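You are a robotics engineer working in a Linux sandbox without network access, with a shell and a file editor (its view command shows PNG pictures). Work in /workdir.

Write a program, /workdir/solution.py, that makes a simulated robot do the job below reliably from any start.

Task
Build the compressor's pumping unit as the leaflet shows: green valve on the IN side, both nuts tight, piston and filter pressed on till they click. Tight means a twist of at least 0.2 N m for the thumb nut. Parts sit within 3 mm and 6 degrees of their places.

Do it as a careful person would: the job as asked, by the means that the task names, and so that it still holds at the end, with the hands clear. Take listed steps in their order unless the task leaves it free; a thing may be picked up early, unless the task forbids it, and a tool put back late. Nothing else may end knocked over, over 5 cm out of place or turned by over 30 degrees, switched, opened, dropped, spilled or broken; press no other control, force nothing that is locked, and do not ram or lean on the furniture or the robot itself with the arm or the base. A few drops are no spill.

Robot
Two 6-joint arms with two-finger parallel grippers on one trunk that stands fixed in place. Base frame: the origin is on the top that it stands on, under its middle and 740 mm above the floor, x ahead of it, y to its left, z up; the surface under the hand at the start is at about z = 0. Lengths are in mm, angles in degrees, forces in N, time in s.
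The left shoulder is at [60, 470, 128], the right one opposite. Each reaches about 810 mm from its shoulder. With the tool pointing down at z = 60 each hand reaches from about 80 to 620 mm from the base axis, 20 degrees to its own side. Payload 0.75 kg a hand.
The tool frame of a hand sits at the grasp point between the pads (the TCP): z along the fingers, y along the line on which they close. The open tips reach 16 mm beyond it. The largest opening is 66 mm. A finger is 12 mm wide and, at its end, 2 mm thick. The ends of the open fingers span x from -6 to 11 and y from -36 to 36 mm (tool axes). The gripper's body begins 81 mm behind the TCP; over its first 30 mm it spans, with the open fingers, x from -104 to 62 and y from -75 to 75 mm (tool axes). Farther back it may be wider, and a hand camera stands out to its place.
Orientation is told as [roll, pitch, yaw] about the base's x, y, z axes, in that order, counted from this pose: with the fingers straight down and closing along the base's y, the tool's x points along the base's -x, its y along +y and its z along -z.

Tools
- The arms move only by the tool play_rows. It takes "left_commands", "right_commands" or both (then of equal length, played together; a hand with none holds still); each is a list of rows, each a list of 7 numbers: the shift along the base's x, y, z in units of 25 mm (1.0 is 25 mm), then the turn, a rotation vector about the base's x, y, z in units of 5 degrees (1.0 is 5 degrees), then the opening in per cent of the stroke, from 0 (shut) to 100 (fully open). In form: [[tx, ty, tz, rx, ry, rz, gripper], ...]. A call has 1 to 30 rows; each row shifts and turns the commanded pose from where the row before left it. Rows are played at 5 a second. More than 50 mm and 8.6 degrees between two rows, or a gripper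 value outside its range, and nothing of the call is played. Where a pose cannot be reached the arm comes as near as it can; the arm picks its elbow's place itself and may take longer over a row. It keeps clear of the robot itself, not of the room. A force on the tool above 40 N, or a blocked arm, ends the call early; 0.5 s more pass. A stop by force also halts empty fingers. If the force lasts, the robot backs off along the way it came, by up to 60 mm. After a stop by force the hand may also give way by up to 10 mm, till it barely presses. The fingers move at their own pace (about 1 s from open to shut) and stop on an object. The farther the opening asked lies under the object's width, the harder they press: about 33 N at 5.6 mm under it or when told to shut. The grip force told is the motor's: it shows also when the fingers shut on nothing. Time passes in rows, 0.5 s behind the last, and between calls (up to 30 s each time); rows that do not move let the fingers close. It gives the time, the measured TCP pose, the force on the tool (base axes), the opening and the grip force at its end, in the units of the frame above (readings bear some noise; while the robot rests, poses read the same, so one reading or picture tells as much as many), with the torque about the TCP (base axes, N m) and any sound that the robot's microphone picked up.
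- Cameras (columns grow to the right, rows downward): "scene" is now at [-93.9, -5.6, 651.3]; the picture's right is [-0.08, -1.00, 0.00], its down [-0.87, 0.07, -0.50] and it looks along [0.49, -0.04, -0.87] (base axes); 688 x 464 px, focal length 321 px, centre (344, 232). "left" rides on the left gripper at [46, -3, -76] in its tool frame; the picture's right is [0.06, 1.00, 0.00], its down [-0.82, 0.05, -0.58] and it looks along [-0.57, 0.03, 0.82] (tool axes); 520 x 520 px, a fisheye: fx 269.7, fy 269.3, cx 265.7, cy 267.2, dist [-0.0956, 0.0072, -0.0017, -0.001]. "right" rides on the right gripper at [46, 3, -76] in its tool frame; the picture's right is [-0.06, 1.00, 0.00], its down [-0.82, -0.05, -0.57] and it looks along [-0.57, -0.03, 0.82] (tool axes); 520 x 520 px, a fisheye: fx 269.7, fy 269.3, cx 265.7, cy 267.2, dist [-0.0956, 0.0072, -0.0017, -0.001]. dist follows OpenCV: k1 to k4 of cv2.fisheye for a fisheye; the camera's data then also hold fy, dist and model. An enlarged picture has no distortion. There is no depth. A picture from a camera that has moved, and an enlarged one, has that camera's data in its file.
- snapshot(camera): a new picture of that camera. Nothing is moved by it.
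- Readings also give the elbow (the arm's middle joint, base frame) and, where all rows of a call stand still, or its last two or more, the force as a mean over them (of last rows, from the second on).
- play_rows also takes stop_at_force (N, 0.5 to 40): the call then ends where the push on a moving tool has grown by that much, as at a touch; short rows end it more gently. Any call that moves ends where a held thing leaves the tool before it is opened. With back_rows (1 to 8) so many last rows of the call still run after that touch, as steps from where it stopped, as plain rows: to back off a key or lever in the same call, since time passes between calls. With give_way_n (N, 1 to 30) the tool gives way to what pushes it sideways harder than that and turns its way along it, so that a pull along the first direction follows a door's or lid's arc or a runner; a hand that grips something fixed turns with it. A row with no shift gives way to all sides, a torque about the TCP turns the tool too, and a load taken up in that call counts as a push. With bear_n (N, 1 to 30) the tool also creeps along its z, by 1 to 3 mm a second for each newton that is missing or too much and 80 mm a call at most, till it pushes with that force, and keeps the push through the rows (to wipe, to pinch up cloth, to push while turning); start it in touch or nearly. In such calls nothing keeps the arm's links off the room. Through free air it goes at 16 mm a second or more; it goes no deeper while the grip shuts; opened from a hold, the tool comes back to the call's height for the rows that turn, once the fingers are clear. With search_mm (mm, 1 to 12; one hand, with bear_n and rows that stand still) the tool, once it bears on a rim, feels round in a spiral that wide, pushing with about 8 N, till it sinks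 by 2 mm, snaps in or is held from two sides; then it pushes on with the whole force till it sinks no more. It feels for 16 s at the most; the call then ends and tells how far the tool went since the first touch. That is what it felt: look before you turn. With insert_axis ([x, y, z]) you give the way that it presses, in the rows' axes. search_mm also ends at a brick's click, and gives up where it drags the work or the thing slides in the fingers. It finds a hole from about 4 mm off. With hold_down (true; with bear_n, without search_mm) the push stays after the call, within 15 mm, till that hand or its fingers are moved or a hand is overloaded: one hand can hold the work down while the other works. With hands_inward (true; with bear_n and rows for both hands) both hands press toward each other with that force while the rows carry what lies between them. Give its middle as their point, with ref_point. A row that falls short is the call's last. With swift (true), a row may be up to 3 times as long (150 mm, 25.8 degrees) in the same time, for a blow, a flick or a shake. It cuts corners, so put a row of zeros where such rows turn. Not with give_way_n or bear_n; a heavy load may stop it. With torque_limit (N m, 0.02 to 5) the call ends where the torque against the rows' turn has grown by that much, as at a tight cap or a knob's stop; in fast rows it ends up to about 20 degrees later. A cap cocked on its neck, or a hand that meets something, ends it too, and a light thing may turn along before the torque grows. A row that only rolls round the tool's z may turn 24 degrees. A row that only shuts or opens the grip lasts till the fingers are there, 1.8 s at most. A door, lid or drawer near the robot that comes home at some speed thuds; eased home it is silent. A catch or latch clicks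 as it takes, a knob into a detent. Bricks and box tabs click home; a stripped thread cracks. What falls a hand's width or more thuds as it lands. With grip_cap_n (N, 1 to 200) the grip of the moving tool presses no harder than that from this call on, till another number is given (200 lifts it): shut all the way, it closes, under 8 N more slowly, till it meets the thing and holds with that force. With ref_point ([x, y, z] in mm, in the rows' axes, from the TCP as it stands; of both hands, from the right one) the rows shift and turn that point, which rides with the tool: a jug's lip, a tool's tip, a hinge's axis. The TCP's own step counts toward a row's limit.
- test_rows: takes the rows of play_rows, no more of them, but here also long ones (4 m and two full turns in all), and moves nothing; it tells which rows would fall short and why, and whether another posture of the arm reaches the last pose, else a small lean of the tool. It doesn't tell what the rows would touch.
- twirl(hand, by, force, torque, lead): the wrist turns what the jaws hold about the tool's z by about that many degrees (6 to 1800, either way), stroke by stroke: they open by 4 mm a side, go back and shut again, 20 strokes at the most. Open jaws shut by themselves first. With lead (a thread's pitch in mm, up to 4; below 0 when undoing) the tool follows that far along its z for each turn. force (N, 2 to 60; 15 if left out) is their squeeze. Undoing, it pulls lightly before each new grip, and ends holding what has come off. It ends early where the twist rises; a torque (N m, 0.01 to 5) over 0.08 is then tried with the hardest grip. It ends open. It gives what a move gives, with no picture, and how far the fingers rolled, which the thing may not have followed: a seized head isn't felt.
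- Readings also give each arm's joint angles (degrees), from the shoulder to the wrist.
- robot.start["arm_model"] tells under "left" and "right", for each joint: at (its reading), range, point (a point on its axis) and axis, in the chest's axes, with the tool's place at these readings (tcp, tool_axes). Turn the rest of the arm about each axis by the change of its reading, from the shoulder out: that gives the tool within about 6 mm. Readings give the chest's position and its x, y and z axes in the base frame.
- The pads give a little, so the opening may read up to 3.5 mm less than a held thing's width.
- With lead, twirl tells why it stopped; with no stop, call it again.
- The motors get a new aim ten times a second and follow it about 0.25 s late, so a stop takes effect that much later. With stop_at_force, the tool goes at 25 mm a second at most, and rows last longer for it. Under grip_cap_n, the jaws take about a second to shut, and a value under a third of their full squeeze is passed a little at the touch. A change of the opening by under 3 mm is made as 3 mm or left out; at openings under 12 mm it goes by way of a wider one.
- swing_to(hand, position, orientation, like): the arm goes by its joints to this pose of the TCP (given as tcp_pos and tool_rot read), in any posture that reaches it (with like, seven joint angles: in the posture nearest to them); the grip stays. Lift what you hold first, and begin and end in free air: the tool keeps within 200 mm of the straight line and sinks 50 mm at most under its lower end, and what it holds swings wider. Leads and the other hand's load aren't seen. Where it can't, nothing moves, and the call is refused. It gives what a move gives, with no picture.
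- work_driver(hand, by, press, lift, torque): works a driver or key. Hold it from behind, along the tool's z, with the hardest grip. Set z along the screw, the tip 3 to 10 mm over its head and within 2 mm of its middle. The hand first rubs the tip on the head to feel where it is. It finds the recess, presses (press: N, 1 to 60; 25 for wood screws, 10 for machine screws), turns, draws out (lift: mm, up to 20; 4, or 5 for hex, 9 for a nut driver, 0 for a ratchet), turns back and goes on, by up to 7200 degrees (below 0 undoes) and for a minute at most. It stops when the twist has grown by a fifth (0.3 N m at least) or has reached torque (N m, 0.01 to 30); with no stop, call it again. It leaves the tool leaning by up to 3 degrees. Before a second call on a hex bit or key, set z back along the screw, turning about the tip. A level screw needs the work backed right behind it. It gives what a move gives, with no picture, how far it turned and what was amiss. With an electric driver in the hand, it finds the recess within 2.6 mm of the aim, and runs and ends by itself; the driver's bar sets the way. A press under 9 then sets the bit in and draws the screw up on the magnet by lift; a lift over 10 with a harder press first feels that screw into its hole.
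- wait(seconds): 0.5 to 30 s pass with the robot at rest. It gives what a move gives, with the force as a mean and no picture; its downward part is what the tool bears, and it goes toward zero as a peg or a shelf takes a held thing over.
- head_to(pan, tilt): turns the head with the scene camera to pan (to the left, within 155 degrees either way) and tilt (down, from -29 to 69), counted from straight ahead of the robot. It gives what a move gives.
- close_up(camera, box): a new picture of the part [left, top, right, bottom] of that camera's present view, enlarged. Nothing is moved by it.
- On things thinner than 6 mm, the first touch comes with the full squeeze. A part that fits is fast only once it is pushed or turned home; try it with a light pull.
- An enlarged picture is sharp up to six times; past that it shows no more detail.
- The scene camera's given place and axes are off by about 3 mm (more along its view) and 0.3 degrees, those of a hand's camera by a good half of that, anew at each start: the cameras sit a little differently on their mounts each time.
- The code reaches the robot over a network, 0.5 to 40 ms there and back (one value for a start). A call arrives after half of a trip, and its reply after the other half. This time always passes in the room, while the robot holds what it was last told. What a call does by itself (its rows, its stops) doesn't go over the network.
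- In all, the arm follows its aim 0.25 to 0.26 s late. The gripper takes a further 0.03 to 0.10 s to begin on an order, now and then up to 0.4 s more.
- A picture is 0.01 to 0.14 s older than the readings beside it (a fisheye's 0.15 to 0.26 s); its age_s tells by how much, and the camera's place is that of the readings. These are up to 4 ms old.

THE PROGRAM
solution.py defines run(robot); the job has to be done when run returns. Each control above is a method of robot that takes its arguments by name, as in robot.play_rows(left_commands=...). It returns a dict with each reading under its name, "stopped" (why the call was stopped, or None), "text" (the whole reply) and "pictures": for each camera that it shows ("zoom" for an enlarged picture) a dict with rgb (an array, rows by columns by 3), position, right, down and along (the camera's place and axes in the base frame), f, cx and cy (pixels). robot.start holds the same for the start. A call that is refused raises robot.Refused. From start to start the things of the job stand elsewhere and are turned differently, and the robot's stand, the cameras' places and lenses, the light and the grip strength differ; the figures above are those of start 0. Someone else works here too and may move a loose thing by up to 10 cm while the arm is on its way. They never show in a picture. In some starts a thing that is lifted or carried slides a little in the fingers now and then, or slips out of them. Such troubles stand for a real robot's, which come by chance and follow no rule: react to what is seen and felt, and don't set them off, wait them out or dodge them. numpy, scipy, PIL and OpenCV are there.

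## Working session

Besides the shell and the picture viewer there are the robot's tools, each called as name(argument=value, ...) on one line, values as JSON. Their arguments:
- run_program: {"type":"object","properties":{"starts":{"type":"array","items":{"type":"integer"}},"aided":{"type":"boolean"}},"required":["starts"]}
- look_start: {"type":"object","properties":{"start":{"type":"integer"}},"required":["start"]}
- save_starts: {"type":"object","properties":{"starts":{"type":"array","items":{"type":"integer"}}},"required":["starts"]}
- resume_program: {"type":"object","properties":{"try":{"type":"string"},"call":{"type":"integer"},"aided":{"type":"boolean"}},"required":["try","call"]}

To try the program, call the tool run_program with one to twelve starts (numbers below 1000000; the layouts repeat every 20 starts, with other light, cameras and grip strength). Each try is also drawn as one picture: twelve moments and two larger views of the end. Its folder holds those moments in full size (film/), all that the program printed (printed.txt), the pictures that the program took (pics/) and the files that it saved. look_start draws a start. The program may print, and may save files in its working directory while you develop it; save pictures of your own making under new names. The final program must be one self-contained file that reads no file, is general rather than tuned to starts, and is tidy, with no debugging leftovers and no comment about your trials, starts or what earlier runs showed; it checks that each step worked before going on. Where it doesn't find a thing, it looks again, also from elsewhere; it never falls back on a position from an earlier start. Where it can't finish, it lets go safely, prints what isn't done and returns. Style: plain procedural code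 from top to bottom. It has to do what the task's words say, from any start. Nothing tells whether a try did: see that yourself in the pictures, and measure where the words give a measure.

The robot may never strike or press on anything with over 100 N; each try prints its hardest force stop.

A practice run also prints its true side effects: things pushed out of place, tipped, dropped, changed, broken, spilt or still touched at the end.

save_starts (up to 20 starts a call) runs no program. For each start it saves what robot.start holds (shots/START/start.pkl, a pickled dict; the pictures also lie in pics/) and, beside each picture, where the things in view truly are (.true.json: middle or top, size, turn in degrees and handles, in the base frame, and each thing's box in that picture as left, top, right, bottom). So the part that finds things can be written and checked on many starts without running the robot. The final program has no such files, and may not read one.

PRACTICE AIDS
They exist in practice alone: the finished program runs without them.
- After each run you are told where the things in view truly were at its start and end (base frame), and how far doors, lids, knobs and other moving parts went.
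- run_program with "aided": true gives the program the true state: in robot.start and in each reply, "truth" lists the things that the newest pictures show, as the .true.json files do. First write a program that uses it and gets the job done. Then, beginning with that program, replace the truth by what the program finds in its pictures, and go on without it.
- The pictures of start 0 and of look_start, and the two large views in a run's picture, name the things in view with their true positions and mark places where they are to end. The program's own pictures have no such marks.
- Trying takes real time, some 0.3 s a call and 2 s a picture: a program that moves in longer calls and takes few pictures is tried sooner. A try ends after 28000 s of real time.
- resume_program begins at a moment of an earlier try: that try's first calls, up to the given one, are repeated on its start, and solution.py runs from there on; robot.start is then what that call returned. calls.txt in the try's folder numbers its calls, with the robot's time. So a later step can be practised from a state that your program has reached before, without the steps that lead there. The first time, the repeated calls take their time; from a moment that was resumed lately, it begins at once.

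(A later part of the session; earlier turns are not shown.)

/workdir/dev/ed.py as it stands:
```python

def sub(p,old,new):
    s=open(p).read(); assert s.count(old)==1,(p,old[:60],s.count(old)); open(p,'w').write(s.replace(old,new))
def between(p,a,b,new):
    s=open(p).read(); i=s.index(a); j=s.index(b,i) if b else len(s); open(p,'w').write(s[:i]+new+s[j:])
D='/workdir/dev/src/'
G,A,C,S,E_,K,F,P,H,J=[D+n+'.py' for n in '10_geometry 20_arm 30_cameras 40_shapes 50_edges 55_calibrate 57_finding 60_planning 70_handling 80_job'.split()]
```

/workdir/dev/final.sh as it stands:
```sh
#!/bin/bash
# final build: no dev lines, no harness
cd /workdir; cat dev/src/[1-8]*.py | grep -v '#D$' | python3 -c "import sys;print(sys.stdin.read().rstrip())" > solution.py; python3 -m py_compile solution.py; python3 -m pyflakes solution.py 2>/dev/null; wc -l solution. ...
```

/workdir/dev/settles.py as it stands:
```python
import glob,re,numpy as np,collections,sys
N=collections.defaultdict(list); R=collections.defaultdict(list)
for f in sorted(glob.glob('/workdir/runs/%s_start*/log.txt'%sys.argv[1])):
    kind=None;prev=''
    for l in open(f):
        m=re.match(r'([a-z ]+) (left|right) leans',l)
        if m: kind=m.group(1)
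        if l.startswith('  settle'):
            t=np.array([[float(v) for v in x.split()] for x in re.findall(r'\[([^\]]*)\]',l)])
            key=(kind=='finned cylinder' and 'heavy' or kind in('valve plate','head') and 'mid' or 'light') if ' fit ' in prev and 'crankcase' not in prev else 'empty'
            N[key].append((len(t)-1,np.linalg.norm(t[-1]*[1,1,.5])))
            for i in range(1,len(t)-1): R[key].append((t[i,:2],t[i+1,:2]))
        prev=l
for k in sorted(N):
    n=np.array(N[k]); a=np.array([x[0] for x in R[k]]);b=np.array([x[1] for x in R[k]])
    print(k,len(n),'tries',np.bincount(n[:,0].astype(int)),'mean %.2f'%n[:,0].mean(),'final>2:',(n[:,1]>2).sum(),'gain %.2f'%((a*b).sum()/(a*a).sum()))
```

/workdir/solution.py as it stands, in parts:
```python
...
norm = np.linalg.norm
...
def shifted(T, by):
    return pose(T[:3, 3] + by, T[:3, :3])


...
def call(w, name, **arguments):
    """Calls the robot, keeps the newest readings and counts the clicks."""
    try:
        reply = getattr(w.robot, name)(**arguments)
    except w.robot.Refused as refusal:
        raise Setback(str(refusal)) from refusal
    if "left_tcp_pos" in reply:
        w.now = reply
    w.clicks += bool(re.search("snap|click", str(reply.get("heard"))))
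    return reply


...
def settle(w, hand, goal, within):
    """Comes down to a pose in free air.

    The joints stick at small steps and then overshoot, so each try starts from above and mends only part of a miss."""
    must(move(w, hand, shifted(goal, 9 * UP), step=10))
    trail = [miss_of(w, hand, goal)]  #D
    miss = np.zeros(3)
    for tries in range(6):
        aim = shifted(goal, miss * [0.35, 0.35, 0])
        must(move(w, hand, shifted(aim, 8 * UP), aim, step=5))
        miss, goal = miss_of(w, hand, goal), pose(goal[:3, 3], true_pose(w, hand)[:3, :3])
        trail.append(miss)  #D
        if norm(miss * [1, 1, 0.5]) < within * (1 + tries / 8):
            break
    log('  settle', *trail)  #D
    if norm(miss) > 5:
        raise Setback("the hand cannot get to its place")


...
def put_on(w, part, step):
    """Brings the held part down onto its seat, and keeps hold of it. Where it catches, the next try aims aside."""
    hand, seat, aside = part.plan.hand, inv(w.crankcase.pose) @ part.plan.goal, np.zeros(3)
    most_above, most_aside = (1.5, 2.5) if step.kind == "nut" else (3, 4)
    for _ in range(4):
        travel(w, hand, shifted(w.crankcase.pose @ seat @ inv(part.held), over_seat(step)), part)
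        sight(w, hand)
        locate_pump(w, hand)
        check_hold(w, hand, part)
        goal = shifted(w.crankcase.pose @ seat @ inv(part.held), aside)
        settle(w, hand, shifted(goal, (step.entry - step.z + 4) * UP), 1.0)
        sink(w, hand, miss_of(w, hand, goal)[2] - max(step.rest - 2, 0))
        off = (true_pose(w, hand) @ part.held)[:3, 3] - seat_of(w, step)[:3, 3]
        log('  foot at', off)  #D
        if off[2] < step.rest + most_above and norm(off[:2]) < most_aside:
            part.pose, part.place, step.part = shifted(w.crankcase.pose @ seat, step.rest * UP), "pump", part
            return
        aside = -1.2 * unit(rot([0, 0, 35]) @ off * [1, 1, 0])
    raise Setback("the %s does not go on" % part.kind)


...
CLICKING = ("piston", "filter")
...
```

```bash
cd /workdir; cat dev/src/60_planning.py
```

```text
# ---------------------------------------------------------------- planning
# The room is a map of heights. A part is a namespace of kind, pose and place ("bench", "hand", "pump").

PAD = np.array([2.5, 0.0, 11.0])
MARGINS = {1.5: np.inf, 3.0: 4.0, 5.0: 2.0, 8.0: 0.9, 11.0: 0.4}
HOVER, RELEASE, PUMP_SHIFT, IMPOSSIBLE = 45.0, 10.0, 42.0, 1000.0
OPEN_BENCH = np.array([280.0, 0.0])
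KNOBS = {"head": (32, 12.0), "crankcase": (81, 10.0)}  # height and width
LOADS = {"finned cylinder": 6.2, "valve plate": 3.0, "head": 3.0}  # N
EASY_TORQUE = 10.3  # N m
KEEP_OUT = [prism(114, 0, 45), prism(102, 0, 68)]  # the robot holds a hand this far off an arm's foot


def room(w, without=None):
    """The heights of all that stands on the bench, grown by each of the margins."""
    lumps = robot_lumps() + w.easel + [lump + shoulder(hand) * [1, 1, 0] for hand in SIDE for lump in KEEP_OUT]
    for part in w.parts:
        if part is not without and part.place != "hand":
            lumps += lumps_at(part.kind, part.pose)
    heights = np.full(MAP_SIZE, -100, np.float32)
    for lump in sorted(lumps, key=lambda lump: lump[:, 2].max()):
        outline = cv2.convexHull(np.rint(lump[:, 1::-1] - MAP_CORNER[::-1]).astype(np.int32))
        cv2.fillConvexPoly(heights, outline, float(lump[:, 2].max()))
    heights[w.clutter] = np.maximum(heights[w.clutter], 90)
    return {margin: np.maximum(cv2.dilate(heights, disc(margin)) + 1.3 + margin / 8, 0) for margin in MARGINS}


def skin(lump, step=7.0):
    """Points all over a lump with a box's eight corners."""
    corners = lump.reshape(2, 2, 2, 3)
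    counts = [int(norm(np.diff(corners, axis=k), axis=-1).max() / step) + 2 for k in range(3)]
    weights = [np.linspace([1, 0], [0, 1], n) for n in counts]
    outside = np.ones(counts, bool)
    outside[1:-1, 1:-1, 1:-1] = False
    return np.einsum("ai,bj,ck,ijkn->abcn", *weights, corners)[outside]


def outline_of(kind):
    form = SHAPES[kind]
    return skin(box(*np.outer([form.length, form.width], [-0.5, 0.5]), (0, form.height)))


@cache
def hand_points(opening):
    return np.vstack([skin(lump, 5.0) for lump in finger_lumps(opening)] + [skin(lump, 9.0) for lump in PALM])


def clash(heights, points):
    """How far the deepest of the points lies under the heights."""
    cells = np.clip(np.rint(points[:, :2] - MAP_CORNER).astype(int), 0, np.subtract(MAP_SIZE, 1))
    return (heights[cells[:, 0], cells[:, 1]] - points[:, 2]).max()


def shoulder_torque(hand, T, q, load):
    """What the shoulder bears, in N m, of the arm's weight and a load."""
    elbow = rot([0, q[1], 0])[0] @ [ELBOW_OFFSET, 0, LINK]
    return (7.9 * (elbow + norm(wrist_of(hand, T)[:2])) + (4 + load) * norm((T[:3, 3] - shoulder(hand))[:2])) / 1000


def strain(w, hand, T, load=0.0):
    """A cost that grows as the joints near their ends, and is infinite past them. A load should be held close."""
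    q = joints_for(w, hand, T)
    slack = np.array([(JOINT_1_END - 0.7 - q[0]) / 3, (q[2] - 30) / (22 + load), (170 - q[2]) / 10,
                      (110 - abs(q[3])) / 40, (124 - q[4]) / 6, (q[4] - 15) / 15, (171 - abs(q[5])) / 30])
    if slack.min() < 0:
        return np.inf
    overload = max(shoulder_torque(hand, T, q, load) - EASY_TORQUE, 0)
    return np.maximum(1 - slack, 0) ** 2 @ [1, 2.5 + load, 1, 1, 1, 1, 1] + (q[5] / 300) ** 2 + 6 * overload ** 2


def awkwardness(w, hand, T, rise, opening, heights, load=0.0):
    """The cost of bringing the open hand straight down to a pose. Poses that have met a setback cost more."""
    cost = strain(w, hand, T, load)
    cost = cost if cost == np.inf else max(cost, strain(w, hand, shifted(T, rise * UP), load))
    if cost < np.inf:
        points = apply(T, hand_points(opening))
        cost += next((fine for margin, fine in MARGINS.items() if clash(heights[margin], points) > 0), 0.0)
        cost += sum(1.5 for P in w.setbacks if norm((P - T)[:2, 3]) < 25 and norm((P - T)[:3, :3]) < 0.5)
    return cost


def alike(kind, T):
    """The poses in which a part looks as in this one, with its y axis level."""
    step = 15 if SHAPES[kind].round and abs(T[2, 2]) > 0.9 else 180
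    return [T @ screw([0, 0, 0, 0, 0, angle]) for angle in range(0, 360, step)]


def lean_of(T):
    return np.degrees(np.arctan2(-T[2, 0], -T[2, 2]))


def handles(kind, T):
    """Where a part can be pinched: the point in its frame, the width there, the hand's twist and roll, and a cost.

    The first is the one for mounting it; the others only serve to get it out of an awkward place."""
    form, stands = SHAPES[kind], abs(T[2, 2]) > 0.9
    if not form.round:
        ways = [((along, 0, form.grip), form.width, twist, 0, (along / 15) ** 2 + abs(twist) / 4)
                for along in (0, -15, 15, -30, 30) for twist in (0, -8, 8, -16, 16) if form.width < STROKE]
    elif stands:
        ways = [((0, 0, form.grip), form.width, twist, 0, abs(twist) / 5) for twist in (0, -5, 5)]
    else:
        ways = [((0, 0, form.height * (0.5 + along)), form.width, twist, roll,
                 6 * abs(along) + abs(twist) / 6 + abs(roll) / 12)
                for along in (0, -0.3, 0.3) for twist in (0, -20, 20) for roll in (0, -15, 15, -30, 30)]
        ways += [((0, 0, form.height / 2), form.height, 90 + twist, 0, 1 + abs(twist) / 6) for twist in (0, -12, 12)]
    if kind in KNOBS:
        ways += [((0, 0, KNOBS[kind][0]), KNOBS[kind][1], twist, 0, 1.5) for twist in range(0, 180, 10)]
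    return ways


def grasps(kind, T, rough=True):
    """Ways to take a part, each with the tool's pose, the part's pose in the tool, the opening and a cost."""
    for frame in alike(kind, T):
        heading = np.degrees(np.arctan2(-frame[0, 1], frame[1, 1]))
        for k, (point, width, twist, roll, cost) in enumerate(handles(kind, T)[:None if rough else 1]):
            for lean in (*range(-55, 60, 5), 58, 61):
                R = rot([0, 0, heading + twist]) @ rot([roll, 0, 0]) @ rot([0, -lean, 0]) @ DOWN
                tool = pose(apply(frame, point), R) @ pose(-PAD)
                for play_room in (18, 10)[:1 + (rough and width < 45)]:
                    opening = min(STROKE, width + play_room)
                    tips = np.vstack([finger_corners(FINGER[0], opening, side) for side in (-1, 1)])
                    raised = shifted(tool, max(0.0, 2.8 - apply(tool, tips)[:, 2].min()) * UP)
                    if raised[2, 3] - tool[2, 3] < 7:
                        yield SimpleNamespace(tool=raised, held=inv(raised) @ frame, opening=opening, width=width,
                                              load=LOADS.get(kind, 0.0), clean=k == 0,
                                              cost=cost + (lean / 35) ** 2 + (18 - play_room) / 5)


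def picks_of(w, part, heights):
    """The grasps that a hand can reach, cheapest first."""
    picks = [SimpleNamespace(**{**vars(grasp), "hand": hand, "cost": grasp.cost + cost})
             for grasp in grasps(part.kind, part.pose) for hand in SIDE
             for cost in [awkwardness(w, hand, grasp.tool, HOVER, grasp.opening, heights, grasp.load)] if cost < np.inf]
    return sorted(picks, key=lambda pick: pick.cost)


def fingers_clear(kind, held, opening):
    """Whether the open hand keeps off the part itself."""
    points = apply(inv(held), hand_points(opening))
    return all((points @ planes[:, :3].T + planes[:, 3]).max(1).min() > 1.2 for planes in SHAPES[kind].solids)


def best_release(w, hand, grasp, goals, rise, heights, screwed=False):
    """The cheapest goal for a part that is held so: cost, goal, and how far the hand can turn clockwise from it."""
    opening = min(STROKE, grasp.width + RELEASE)
    costs = np.array([awkwardness(w, hand, goal @ inv(grasp.held), rise, opening, heights, grasp.load)
                      for goal in goals])
    sweeps = np.zeros(len(goals))
    if screwed:
        means = np.cumsum([np.roll(costs, k) for k in range(21)], axis=0)[4:].T / np.arange(5, 22)
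        totals = means + 450 / np.arange(60, 301, 15)
        costs, sweeps = totals.min(1), 60 + 15 * totals.argmin(1)
    best = int(np.argmin(costs))
    return costs[best], goals[best], sweeps[best]


def best_mounting(w, kind, hand, grasp, seat, heights):
    """The like for its seat on the pump, where the hand should lean as little as it can."""
    lean = abs(lean_of(seat @ inv(grasp.held)))
    if lean > 31 or not grasp.clean:
        return np.inf, None, 0
    cost, goal, sweep = best_release(w, hand, grasp, alike(kind, seat), STUD_TOP + 20 - seat[2, 3], heights,
                                     kind == "nut")
    return cost + (lean / (15 if kind in ("piston", "nut", "filter") else 22)) ** 2, goal, sweep


def mounting_costs(w, kind, seat, heights):
    """What it costs each hand to mount a part that stands free."""
    ways = [grasp for grasp in grasps(kind, resting(kind, 0, 0, 0), rough=False) if grasp.tool[1, 1] > 0.999]
    return {hand: min(best_mounting(w, kind, hand, grasp, seat, heights)[0] + grasp.cost for grasp in ways)
            for hand in SIDE}


def lifted(hand, T, z):
    """The pose at another height. Rather than stretch the arm far, the tool leans outward and is drawn in."""
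    reach = np.clip(norm(wrist_of(hand, T)), 565, 592)
    for lean in (15, 0, 0, 0, 0):
        T = pose([*T[:2, 3], z], T[:3, :3])
        wrist = wrist_of(hand, T)
        excess, outward = max(np.hypot(*wrist[:2]) - np.sqrt(reach ** 2 - wrist[2] ** 2), 0), unit(wrist * [1, 1, 0])
        tweak = np.r_[-excess * outward * (not lean), np.cross(outward, UP) * min(excess / 3.5, lean)]
        q = inverse(hand, tweaked(T, tweak))
        T = forward(hand, [*q[:4], min(q[4], 122), q[5]])
    return T


def pressing_pose(w, part, rise, alongs, steepest, favoured=None):
    """The hand whose shut fingertips best bear on a part's top, at one of these points along it, and its pose there."""
    heights, ways = room(w, part), []
    for along, yaw, lean in product(alongs, range(0, 360, 15), range(-steepest, steepest + 1, 5)):
        T = tool_pose([0, 0, 0], yaw, lean)
        tips = apply(T, finger_corners(FINGER[0], 0, 1)[::2])
        lowest = np.average(tips, axis=0, weights=np.exp(tips[:, 2].min() - tips[:, 2]))
        T = shifted(T, apply(part.pose, [along, 0, SHAPES[part.kind].height]) - lowest)
        ways += [(awkwardness(w, hand, T, rise, 0, heights) + (2 * lean / steepest) ** 2 + (hand != favoured), hand, T)
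                 for hand in SIDE]
    way = first_allowed(w, ways)
    if way is None:
        raise Setback("no hand can press on the " + part.kind)
    return way


def robot_allows(w, hand, T):
    """Asks the robot whether the arm keeps clear of its own body on the way down to a pose."""
    make_way_for(w, hand)
    start, goal = read_pose(w, hand), reading_for(w, hand, T)
    high = [lifted(hand, P, 200) for P in (start, goal)]
    descent = [shifted(goal, rise * UP) for rise in (HOVER + 5, HOVER / 2, 0)]
    rows = rows_of(w, hand, [start, high[0], *route(hand, *high)[2::4], high[1], *descent])
    short = call(w, "test_rows", **{hand + "_commands": rows}).get(hand + " hand would fall short", "")
    return all(int(row) <= len(rows) - len(descent) for row in re.findall(r"\d+", short.split("(")[0]))


def first_allowed(w, ways):
    """The hand and pose of the cheapest of these ways that the robot allows, or None."""
    return next(((hand, T) for cost, hand, T in sorted(ways, key=lambda way: way[0])[:8]
                 if cost < np.inf and robot_allows(w, hand, T)), None)


def fetching_cost(w, kind, T, mounting):
    """Roughly what it costs to take an upright part from this pose on to the pump."""
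    heading = np.degrees(np.arctan2(T[1, 0], T[0, 0]))
    yaws, leans = ((-60, 0, 60), [0]) if SHAPES[kind].round else ((heading, heading + 180), [0, -25, 25])
    return min(mounting[hand] + strain(w, hand, tool_pose(T[:3, 3] + 60 * UP, yaw, lean), LOADS.get(kind, 0.0))
               + (lean / 25) ** 2 for hand, yaw, lean in product(SIDE, yaws, leans))


def resting_places(w, part, mounting, heights):
    """Clear places for a part on the bench, cheapest first: the cost of going on from there, and its poses."""
    kind, form, places = part.kind, SHAPES[part.kind], []
    clearance = cv2.distanceTransform((heights[1.5] == 0).astype(np.uint8), cv2.DIST_L2, 3)
    for x, y in np.mgrid[134:421:36, -360:361:36].reshape(2, -1).T:
        for heading in [0] if form.round else range(0, 180, 30):
            T = resting(kind, x, y, heading)
            spine = apply(T, np.outer([-0.5, 0, 0.5], [form.length - 0.8 * form.width, 0, 0]) * (not form.round))
            free = clearance[tuple(np.rint(spine[:, :2] - MAP_CORNER).astype(int).T)].min() - form.width / 2
            if free > 22:
                cost = 2.5 + (40 / free) ** 2 + norm([x, y] - part.pose[:2, 3]) / 300
                places.append((cost + fetching_cost(w, kind, T, mounting), alike(kind, T)))
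    places.sort(key=lambda place: place[0])
    if part.pose[2, 2] < 0.9:
        for cost, upright in places[:40:4]:
            for heading in range(0, 360, 30):
                lying = resting(kind, *upright[0][:2, 3], heading, 90)
                places.append((cost + 8 + raising_cost(w, kind, lying, heading, heights), [lying]))
    return sorted((place for place in places if place[0] < np.inf), key=lambda place: place[0])


def raising_cost(w, kind, lying, heading, heights):
    """The cost of standing a lying part up where it lies."""
    upright, costs = resting(kind, *middle_of(kind, lying)[:2], heading), [np.inf]
    for grasp in grasps(kind, lying, rough=False):
        for goal in (upright, upright @ screw([0, 0, 0, 0, 0, 180])) if abs(abs(lean_of(grasp.tool)) - 45) < 1 else ():
            after = shifted(goal @ inv(grasp.held), 4 * UP)
            if abs(lean_of(after)) < 56 and grasp.tool[:3, 1] @ after[:3, 1] > 0.9:
                costs += [sum(awkwardness(w, hand, T, HOVER, grasp.opening, heights) for T in (grasp.tool, after))
                          for hand in SIDE]
    return min(costs)


def best_resting(w, hand, grasp, places, heights, bound=np.inf):
    """The cheapest of the places on the bench for a part that is held so, and the part's pose there."""
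    best = bound, None
    for place_cost, goals in places:
        tool = goals[0] @ inv(grasp.held)
        place_cost += (lean_of(tool) / 50) ** 2
        if abs(lean_of(tool)) < 62 and abs(tool[2, 1]) < 0.55 and place_cost < best[0]:
            cost, goal, _ = best_release(w, hand, grasp, goals, HOVER, heights)
            best = min(best, (place_cost + cost, goal), key=lambda way: way[0])
    return best


def plan_move(w, part, seat=None):
    """The best next move for a part: onto its seat, or to a better place on the bench. None if there is none.

    Without a seat, the part is only taken well away from the pump."""
    kind, heights, mount = part.kind, room(w, part), seat is not None
    mounting = mounting_costs(w, kind, seat, heights) if mount else dict.fromkeys(SIDE, 0.0)
    places, picks, onwards = resting_places(w, part, mounting, heights), picks_of(w, part, heights), {}
    places = [place for place in places if mount or norm((place[1][0] - w.crankcase.pose)[:2, 3]) > 190]

    def onward(pick):
        if not fingers_clear(kind, pick.held, pick.opening):
            return np.inf, None, 0, False
        cost, goal, sweep = best_mounting(w, kind, pick.hand, pick, seat, heights) if mount else (np.inf, None, 0)
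        other_cost, place = best_resting(w, pick.hand, pick, places, heights, cost)
        return (cost, goal, sweep, True) if place is None else (other_cost, place, 0, False)

    for _ in range(80):
        best, best_total = None, np.inf
        for pick in picks:
            if pick.cost + min(mounting.values()) - 1 + (not pick.clean) * 3.5 < best_total:
                key = (pick.hand, pick.opening, *np.round(pick.held[:3], 2).ravel())
                onwards[key] = onwards.get(key) or onward(pick)
                cost, pick.goal, pick.sweep, pick.final = onwards[key]
                pick.total = pick.cost + cost
                if pick.total < best_total:
                    best, best_total = pick, pick.total
        if best is None or robot_allows(w, best.hand, best.tool):
            return best
        for pick in picks:
            apart = norm((pick.tool - best.tool)[:3, :3]) + (pick.hand != best.hand)
            pick.cost += np.inf if apart < 0.05 else 1.5 * (apart < 0.4)
    return None


def in_the_way(w, shift):
    """The loose parts that the crankcase would come too near if it were shifted so."""
    frame = inv(shifted(w.crankcase.pose, shift) @ pose([0, 10, 0]))
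    return [part for part in w.parts if part.place == "bench"
            and (abs(apply(frame, np.vstack(lumps_at(part.kind, part.pose)))[:, :2]) < [80, 67]).all(1).any()]


def hindrance(w, shift):
    """The cost of the whole job with the pump shifted so. A step that no hand can do costs IMPOSSIBLE."""
    mock, cleared, total = SimpleNamespace(**vars(w)), in_the_way(w, shift) if shift.any() else [], 0.0
    mock.parts = [SimpleNamespace(kind=part.kind, place=part.place,
                                  pose=shifted(part.pose, shift * (part.place == "pump")))
                  for part in others(w, *cleared)]
    for step in w.steps:
        seat, fetching = shifted(seat_of(w, step), shift), 12.0
        loose = [(min([pick.cost for pick in picks_of(w, part, room(mock, part))], default=IMPOSSIBLE), part)
                 for part in mock.parts if part.kind == step.kind and part.place == "bench"]
        if loose:
            fetching, part = min(loose, key=lambda way: way[0])
            mock.parts = others(mock, part)
        total += fetching + min(*mounting_costs(w, step.kind, seat, room(mock)).values(), IMPOSSIBLE)
        mock.parts.append(SimpleNamespace(kind=step.kind, place="pump", pose=seat))
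    return total


def plan_shift(w):
    """A small shift of the pump that makes the job possible where it is not: the grasp on its rod and the shift."""
    best, least = None, hindrance(w, np.zeros(3))
    picks = picks_of(w, w.crankcase, room(w)) if least >= IMPOSSIBLE else []
    for angle in range(-90, 270, 30) if picks else []:
        shift = (w.pump_home + rot([0, 0, angle]) @ [PUMP_SHIFT, 0, 0] - w.crankcase.pose[:3, 3]) * [1, 1, 0]
        pick = next((pick for pick in picks if strain(w, pick.hand, shifted(pick.tool, shift)) < np.inf), None)
        total = hindrance(w, shift) + IMPOSSIBLE / 2 if pick else np.inf
        log('  shift', shift, round(total, 1), [p.kind for p in in_the_way(w, shift)])  #D
        if total < least:
            best, least = (pick, shift), total
    return best
```

```bash
cd /workdir; grep -h -i -o "heard.*" runs/074*/*/log.txt 2>/dev/null | sort | uniq -c | sort -rn | head; ls runs | tail -5; ls runs/$(ls runs | tail -1) | head; cat dev/harness.py | head -70
```

```text
074_start154
074_start155
074_start157
074_start158
074_start159
calls.txt
cp_0.pkl
cp_1.pkl
cp_10.pkl
cp_11.pkl
cp_2.pkl
cp_3.pkl
cp_4.pkl
cp_5.pkl
cp_6.pkl
import pickle,os,time,traceback
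np.set_printoptions(precision=1,suppress=True,linewidth=200)
_K=[0]; _W=[None]; _LOG=[]
def _out(text):
    if not _LOG: _LOG.append(open('log.txt','w'))
    _LOG[0].write(text); _LOG[0].flush()
def log(*a): _out(' '.join(str(x) for x in a).replace('np.float64','').replace('np.float32','')+'\n')
_print=print
def print(*a): _print(*a); log('##',*a)
def keep(view,edges,motion=np.eye(4)):
    im=np.ascontiguousarray((255*(view.rgb/255.)**.65).astype(np.uint8))
    if len(edges):
        for p in project(view,apply(motion,edges[:,:3])): cv2.circle(im,(int(p[0]*16),int(p[1]*16)),14,(255,0,255),-1,cv2.LINE_AA,4)
    cv2.putText(im,str(_K[0]),(5,25),0,.9,(255,255,255),2)
    cv2.imwrite('fit%03d.jpg'%_K[0],im[...,::-1]); _out('[%d]'%_K[0]); _K[0]+=1
_call=call; _N=[0]
def call(w,name,**a):
    _N[0]+=1; _W[0]=w
    r=_call(w,name,**a)
    extra={k:v for k,v in r.items() if v and k not in _STD and 'stops so far' not in k and 'joints allow' not in k and 'mean force' not in k} if name!='test_rows' else {}
    if extra: log("  >>",_N[0],name,"; ".join(str(v)[:110] if k in ("stopped","heard") else k[:40]+":"+str(v)[:110] for k,v in extra.items() if not k.startswith("stopped in")))
    return r
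_STD={'text','clock','chest position','chest axes','head pan, tilt','pictures','arm_model','truth'}|{h+k for h in SIDE for k in ('_tcp_pos','_tool_rot','_ft_force','_ft_torque','_opening','_grip_force','_joint angles','_elbow',"_mean force","_mean torque")}
def checkpoint(w,tag):
    r=w.robot; w.robot=None; now=w.now; w.now={k:v for k,v in now.items() if k!='pictures'}
    for ss in w.sightings.values():
        for s in ss: s.view.rgb=None; s.view.__dict__.pop('smooth',None); s.view.__dict__.pop('level',None)
    for v in w.wide.values():
        if v.rgb is None: v.rgb=np.zeros((520,520,3),np.uint8)
    g=w.grain
    if tag!='cal': w.grain=None
    pickle.dump((w,_N[0]),open('cp_%s.pkl'%tag,'wb')); w.robot=r; w.now=now; w.grain=g
    log('== checkpoint',tag,'call',_N[0],'t',now['clock'])
def restore(robot,path):
    w,n=pickle.load(open(path,'rb')); w.robot=robot; _N[0]=n; w.__dict__.setdefault('setbacks',[])
    if w.grain is None: w.grain=pickle.load(open(glob.glob('/workdir/runs/*_start%s/cp_cal.pkl'%path.split('_start')[1].split('/')[0])[-1],'rb'))[0].grain
    if 'left_tcp_pos' in robot.start: w.now=robot.start
    return w
import glob

def truth_of(w,part):
    return [(int(x['yaw']),x['foot_top_z'][0]) for x in w.now.get('truth',[]) if part.kind in x['name'] and norm(np.array(x['centre'])-part.pose[:3,3])<20] or ''


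def work(w,undone,fresh=False):
    while undone and persist(w, mount, undone[0]): undone.pop(0)
    persist(w, clear_hands, (undone or w.steps)[0])
    if undone: print("Not done:", ", ".join(step.kind for step in undone))
```

```bash
cd /workdir; grep -h ">>" runs/07[24]_*/log.txt | sed -E 's/.*>> [0-9]+ //' | sed -E 's/[0-9.]+/N/g' | cut -c1-110 | sort | uniq -c | sort -rn | head -30; grep -n -B12 -A12 "pop" runs/074_start159/log.txt | cut -c1-170 | head -70
```

```text
     49 play_rows snap
     31 play_rows stopped in row N (right hand): the torque grew by the amount asked; the commanded pose is now the me
     17 play_rows right hand out of reach, approached as f:row N (row N: the arm would meet the robot's body; short by
     16 play_rows stopped in row N (left hand): the torque grew by the amount asked; the commanded pose is now the mea
      4 play_rows stopped in row N (right hand): the force on the tool passed its limit at N N (the readings are from 
      4 play_rows stopped in row N (left hand): the held thing left the tool; the commanded pose is now the measured o
      2 play_rows left hand out of reach, approached as fa:row N (row N: joint N at its end (N is at the shoulder); sh
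      1 play_rows pop
318-  foot at [-0.9  2.4  8.4]
319-[104]  fit crankcase [-0.   0.2  0.1] [-0.   0.   0.1] [0.88] 154
320-[105]  fit filter [ 1.2 -2.3  5.7] [-7.2 -4.  -0. ] [0.82, 0.81] 116
321-  settle [-0.3 -1.1  9.8] [ 0.4 -0.7 -0.3]
322-  sink 9>9.1 9>1.3 5>0.3 left 5.0 [-1.6, -6.7, 19.4]
323-  foot at [ 0.5 -1.5  5.1]
324-[106]  fit crankcase [ 0.  -1.6 -0.2] [0. 0. 0.] [0.93] 105
325-[107]  fit filter [-0.8  1.4 -0.4] [1.7 1.1 0.1] [0.84] 140
326-  settle [ 0.8 -0.8  9.4] [0.3 0.1 0.3]
327-  >> 952 play_rows snap
328-  sink 9>8.0 10>3.8 5>0.5 left 4.0 [1.9, -3.3, 17.8]
329-  foot at [-0.4  1.5  4.1]
330:  >> 953 play_rows pop
331-[108]  fit crankcase [-0.5 -0.6  0.2] [-0.   0.   0.1] [0.89] 118
332-[109]  fit filter [ 0.5 -0.7  0.7] [-0.2 -0.3 -0.1] [0.84] 143
333-  settle [-0.  -0.3  9.3] [-0.3 -0.5 -1.6]
334-  sink 9>6.6 10>2.4 left 5.4 [-0.6, -1.6, 16.3]
335-  foot at [ 0.1 -1.3  5.5]
336-## Trouble with the filter: the filter does not go on
337-[110]  fit filter [ 0.1  0.  -1.7] [ 0.1  0.  -0. ] [0.9] 142
338-  sink 9>9.4 16>16.0 7>0.7 5>1.4 left 2.9 [0.1, -2.8, 34.4]
339-  down at [-0.9  0.7  1.9] tips were 43.6
340-survey cra[166 -17] fil[ 170 -215] missing []
341-filter right leans 10/10 cost 0.1/1.5 True   t 1462.3 call 986
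342-[111]  locate filter [-0.3  0.4  0.5] 0.86
```

```bash
cd /workdir; python3 - <<'E'
exec(open('/workdir/dev/ed.py').read())
sub(H,"aim = shifted(goal, miss * [0.35, 0.35, 0])","aim = shifted(goal, 0.35 * miss)")
sub(H,"        if off[2] < step.rest + most_above and norm(off[:2]) < most_aside:\n",
"        clicked = step.kind in CLICKING and w.clicks\n        if clicked or (off[2] < step.rest + most_above and norm(off[:2]) < most_aside):\n")
sub(A,'''    w.clicks += bool(re.search("snap|click", str(reply.get("heard"))))
''','''    heard = str(reply.get("heard"))
    w.clicks = 0 if "pop" in heard else w.clicks + bool(re.search("snap|click", heard))
''')
sub(A,'"""Calls the robot, keeps the newest readings and counts the clicks."""','"""Calls the robot, keeps the newest readings and counts the clicks. A pop tells that a fit has come apart."""')
E
dev/final.sh; awk 'length>120' solution.py | wc -l; python3 dev/settles.py 074 2>&1 | tail -8
```

```text
1892 solution.py
342:    r, g, b = np.moveaxis(np.log(rgb.astype(np.float32) + 4), -1, 0)
0
empty 556 tries [  0 459  70  17   6   1   3] mean 1.25 final>2: 3 gain 0.00
heavy 12 tries [0 4 1 4 1 2] mean 2.67 final>2: 0 gain 0.20
light 121 tries [ 0 52 42 14  6  4  3] mean 1.98 final>2: 0 gain -0.00
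mid 24 tries [ 0  7 10  4  3] mean 2.12 final>2: 0 gain 0.19
```

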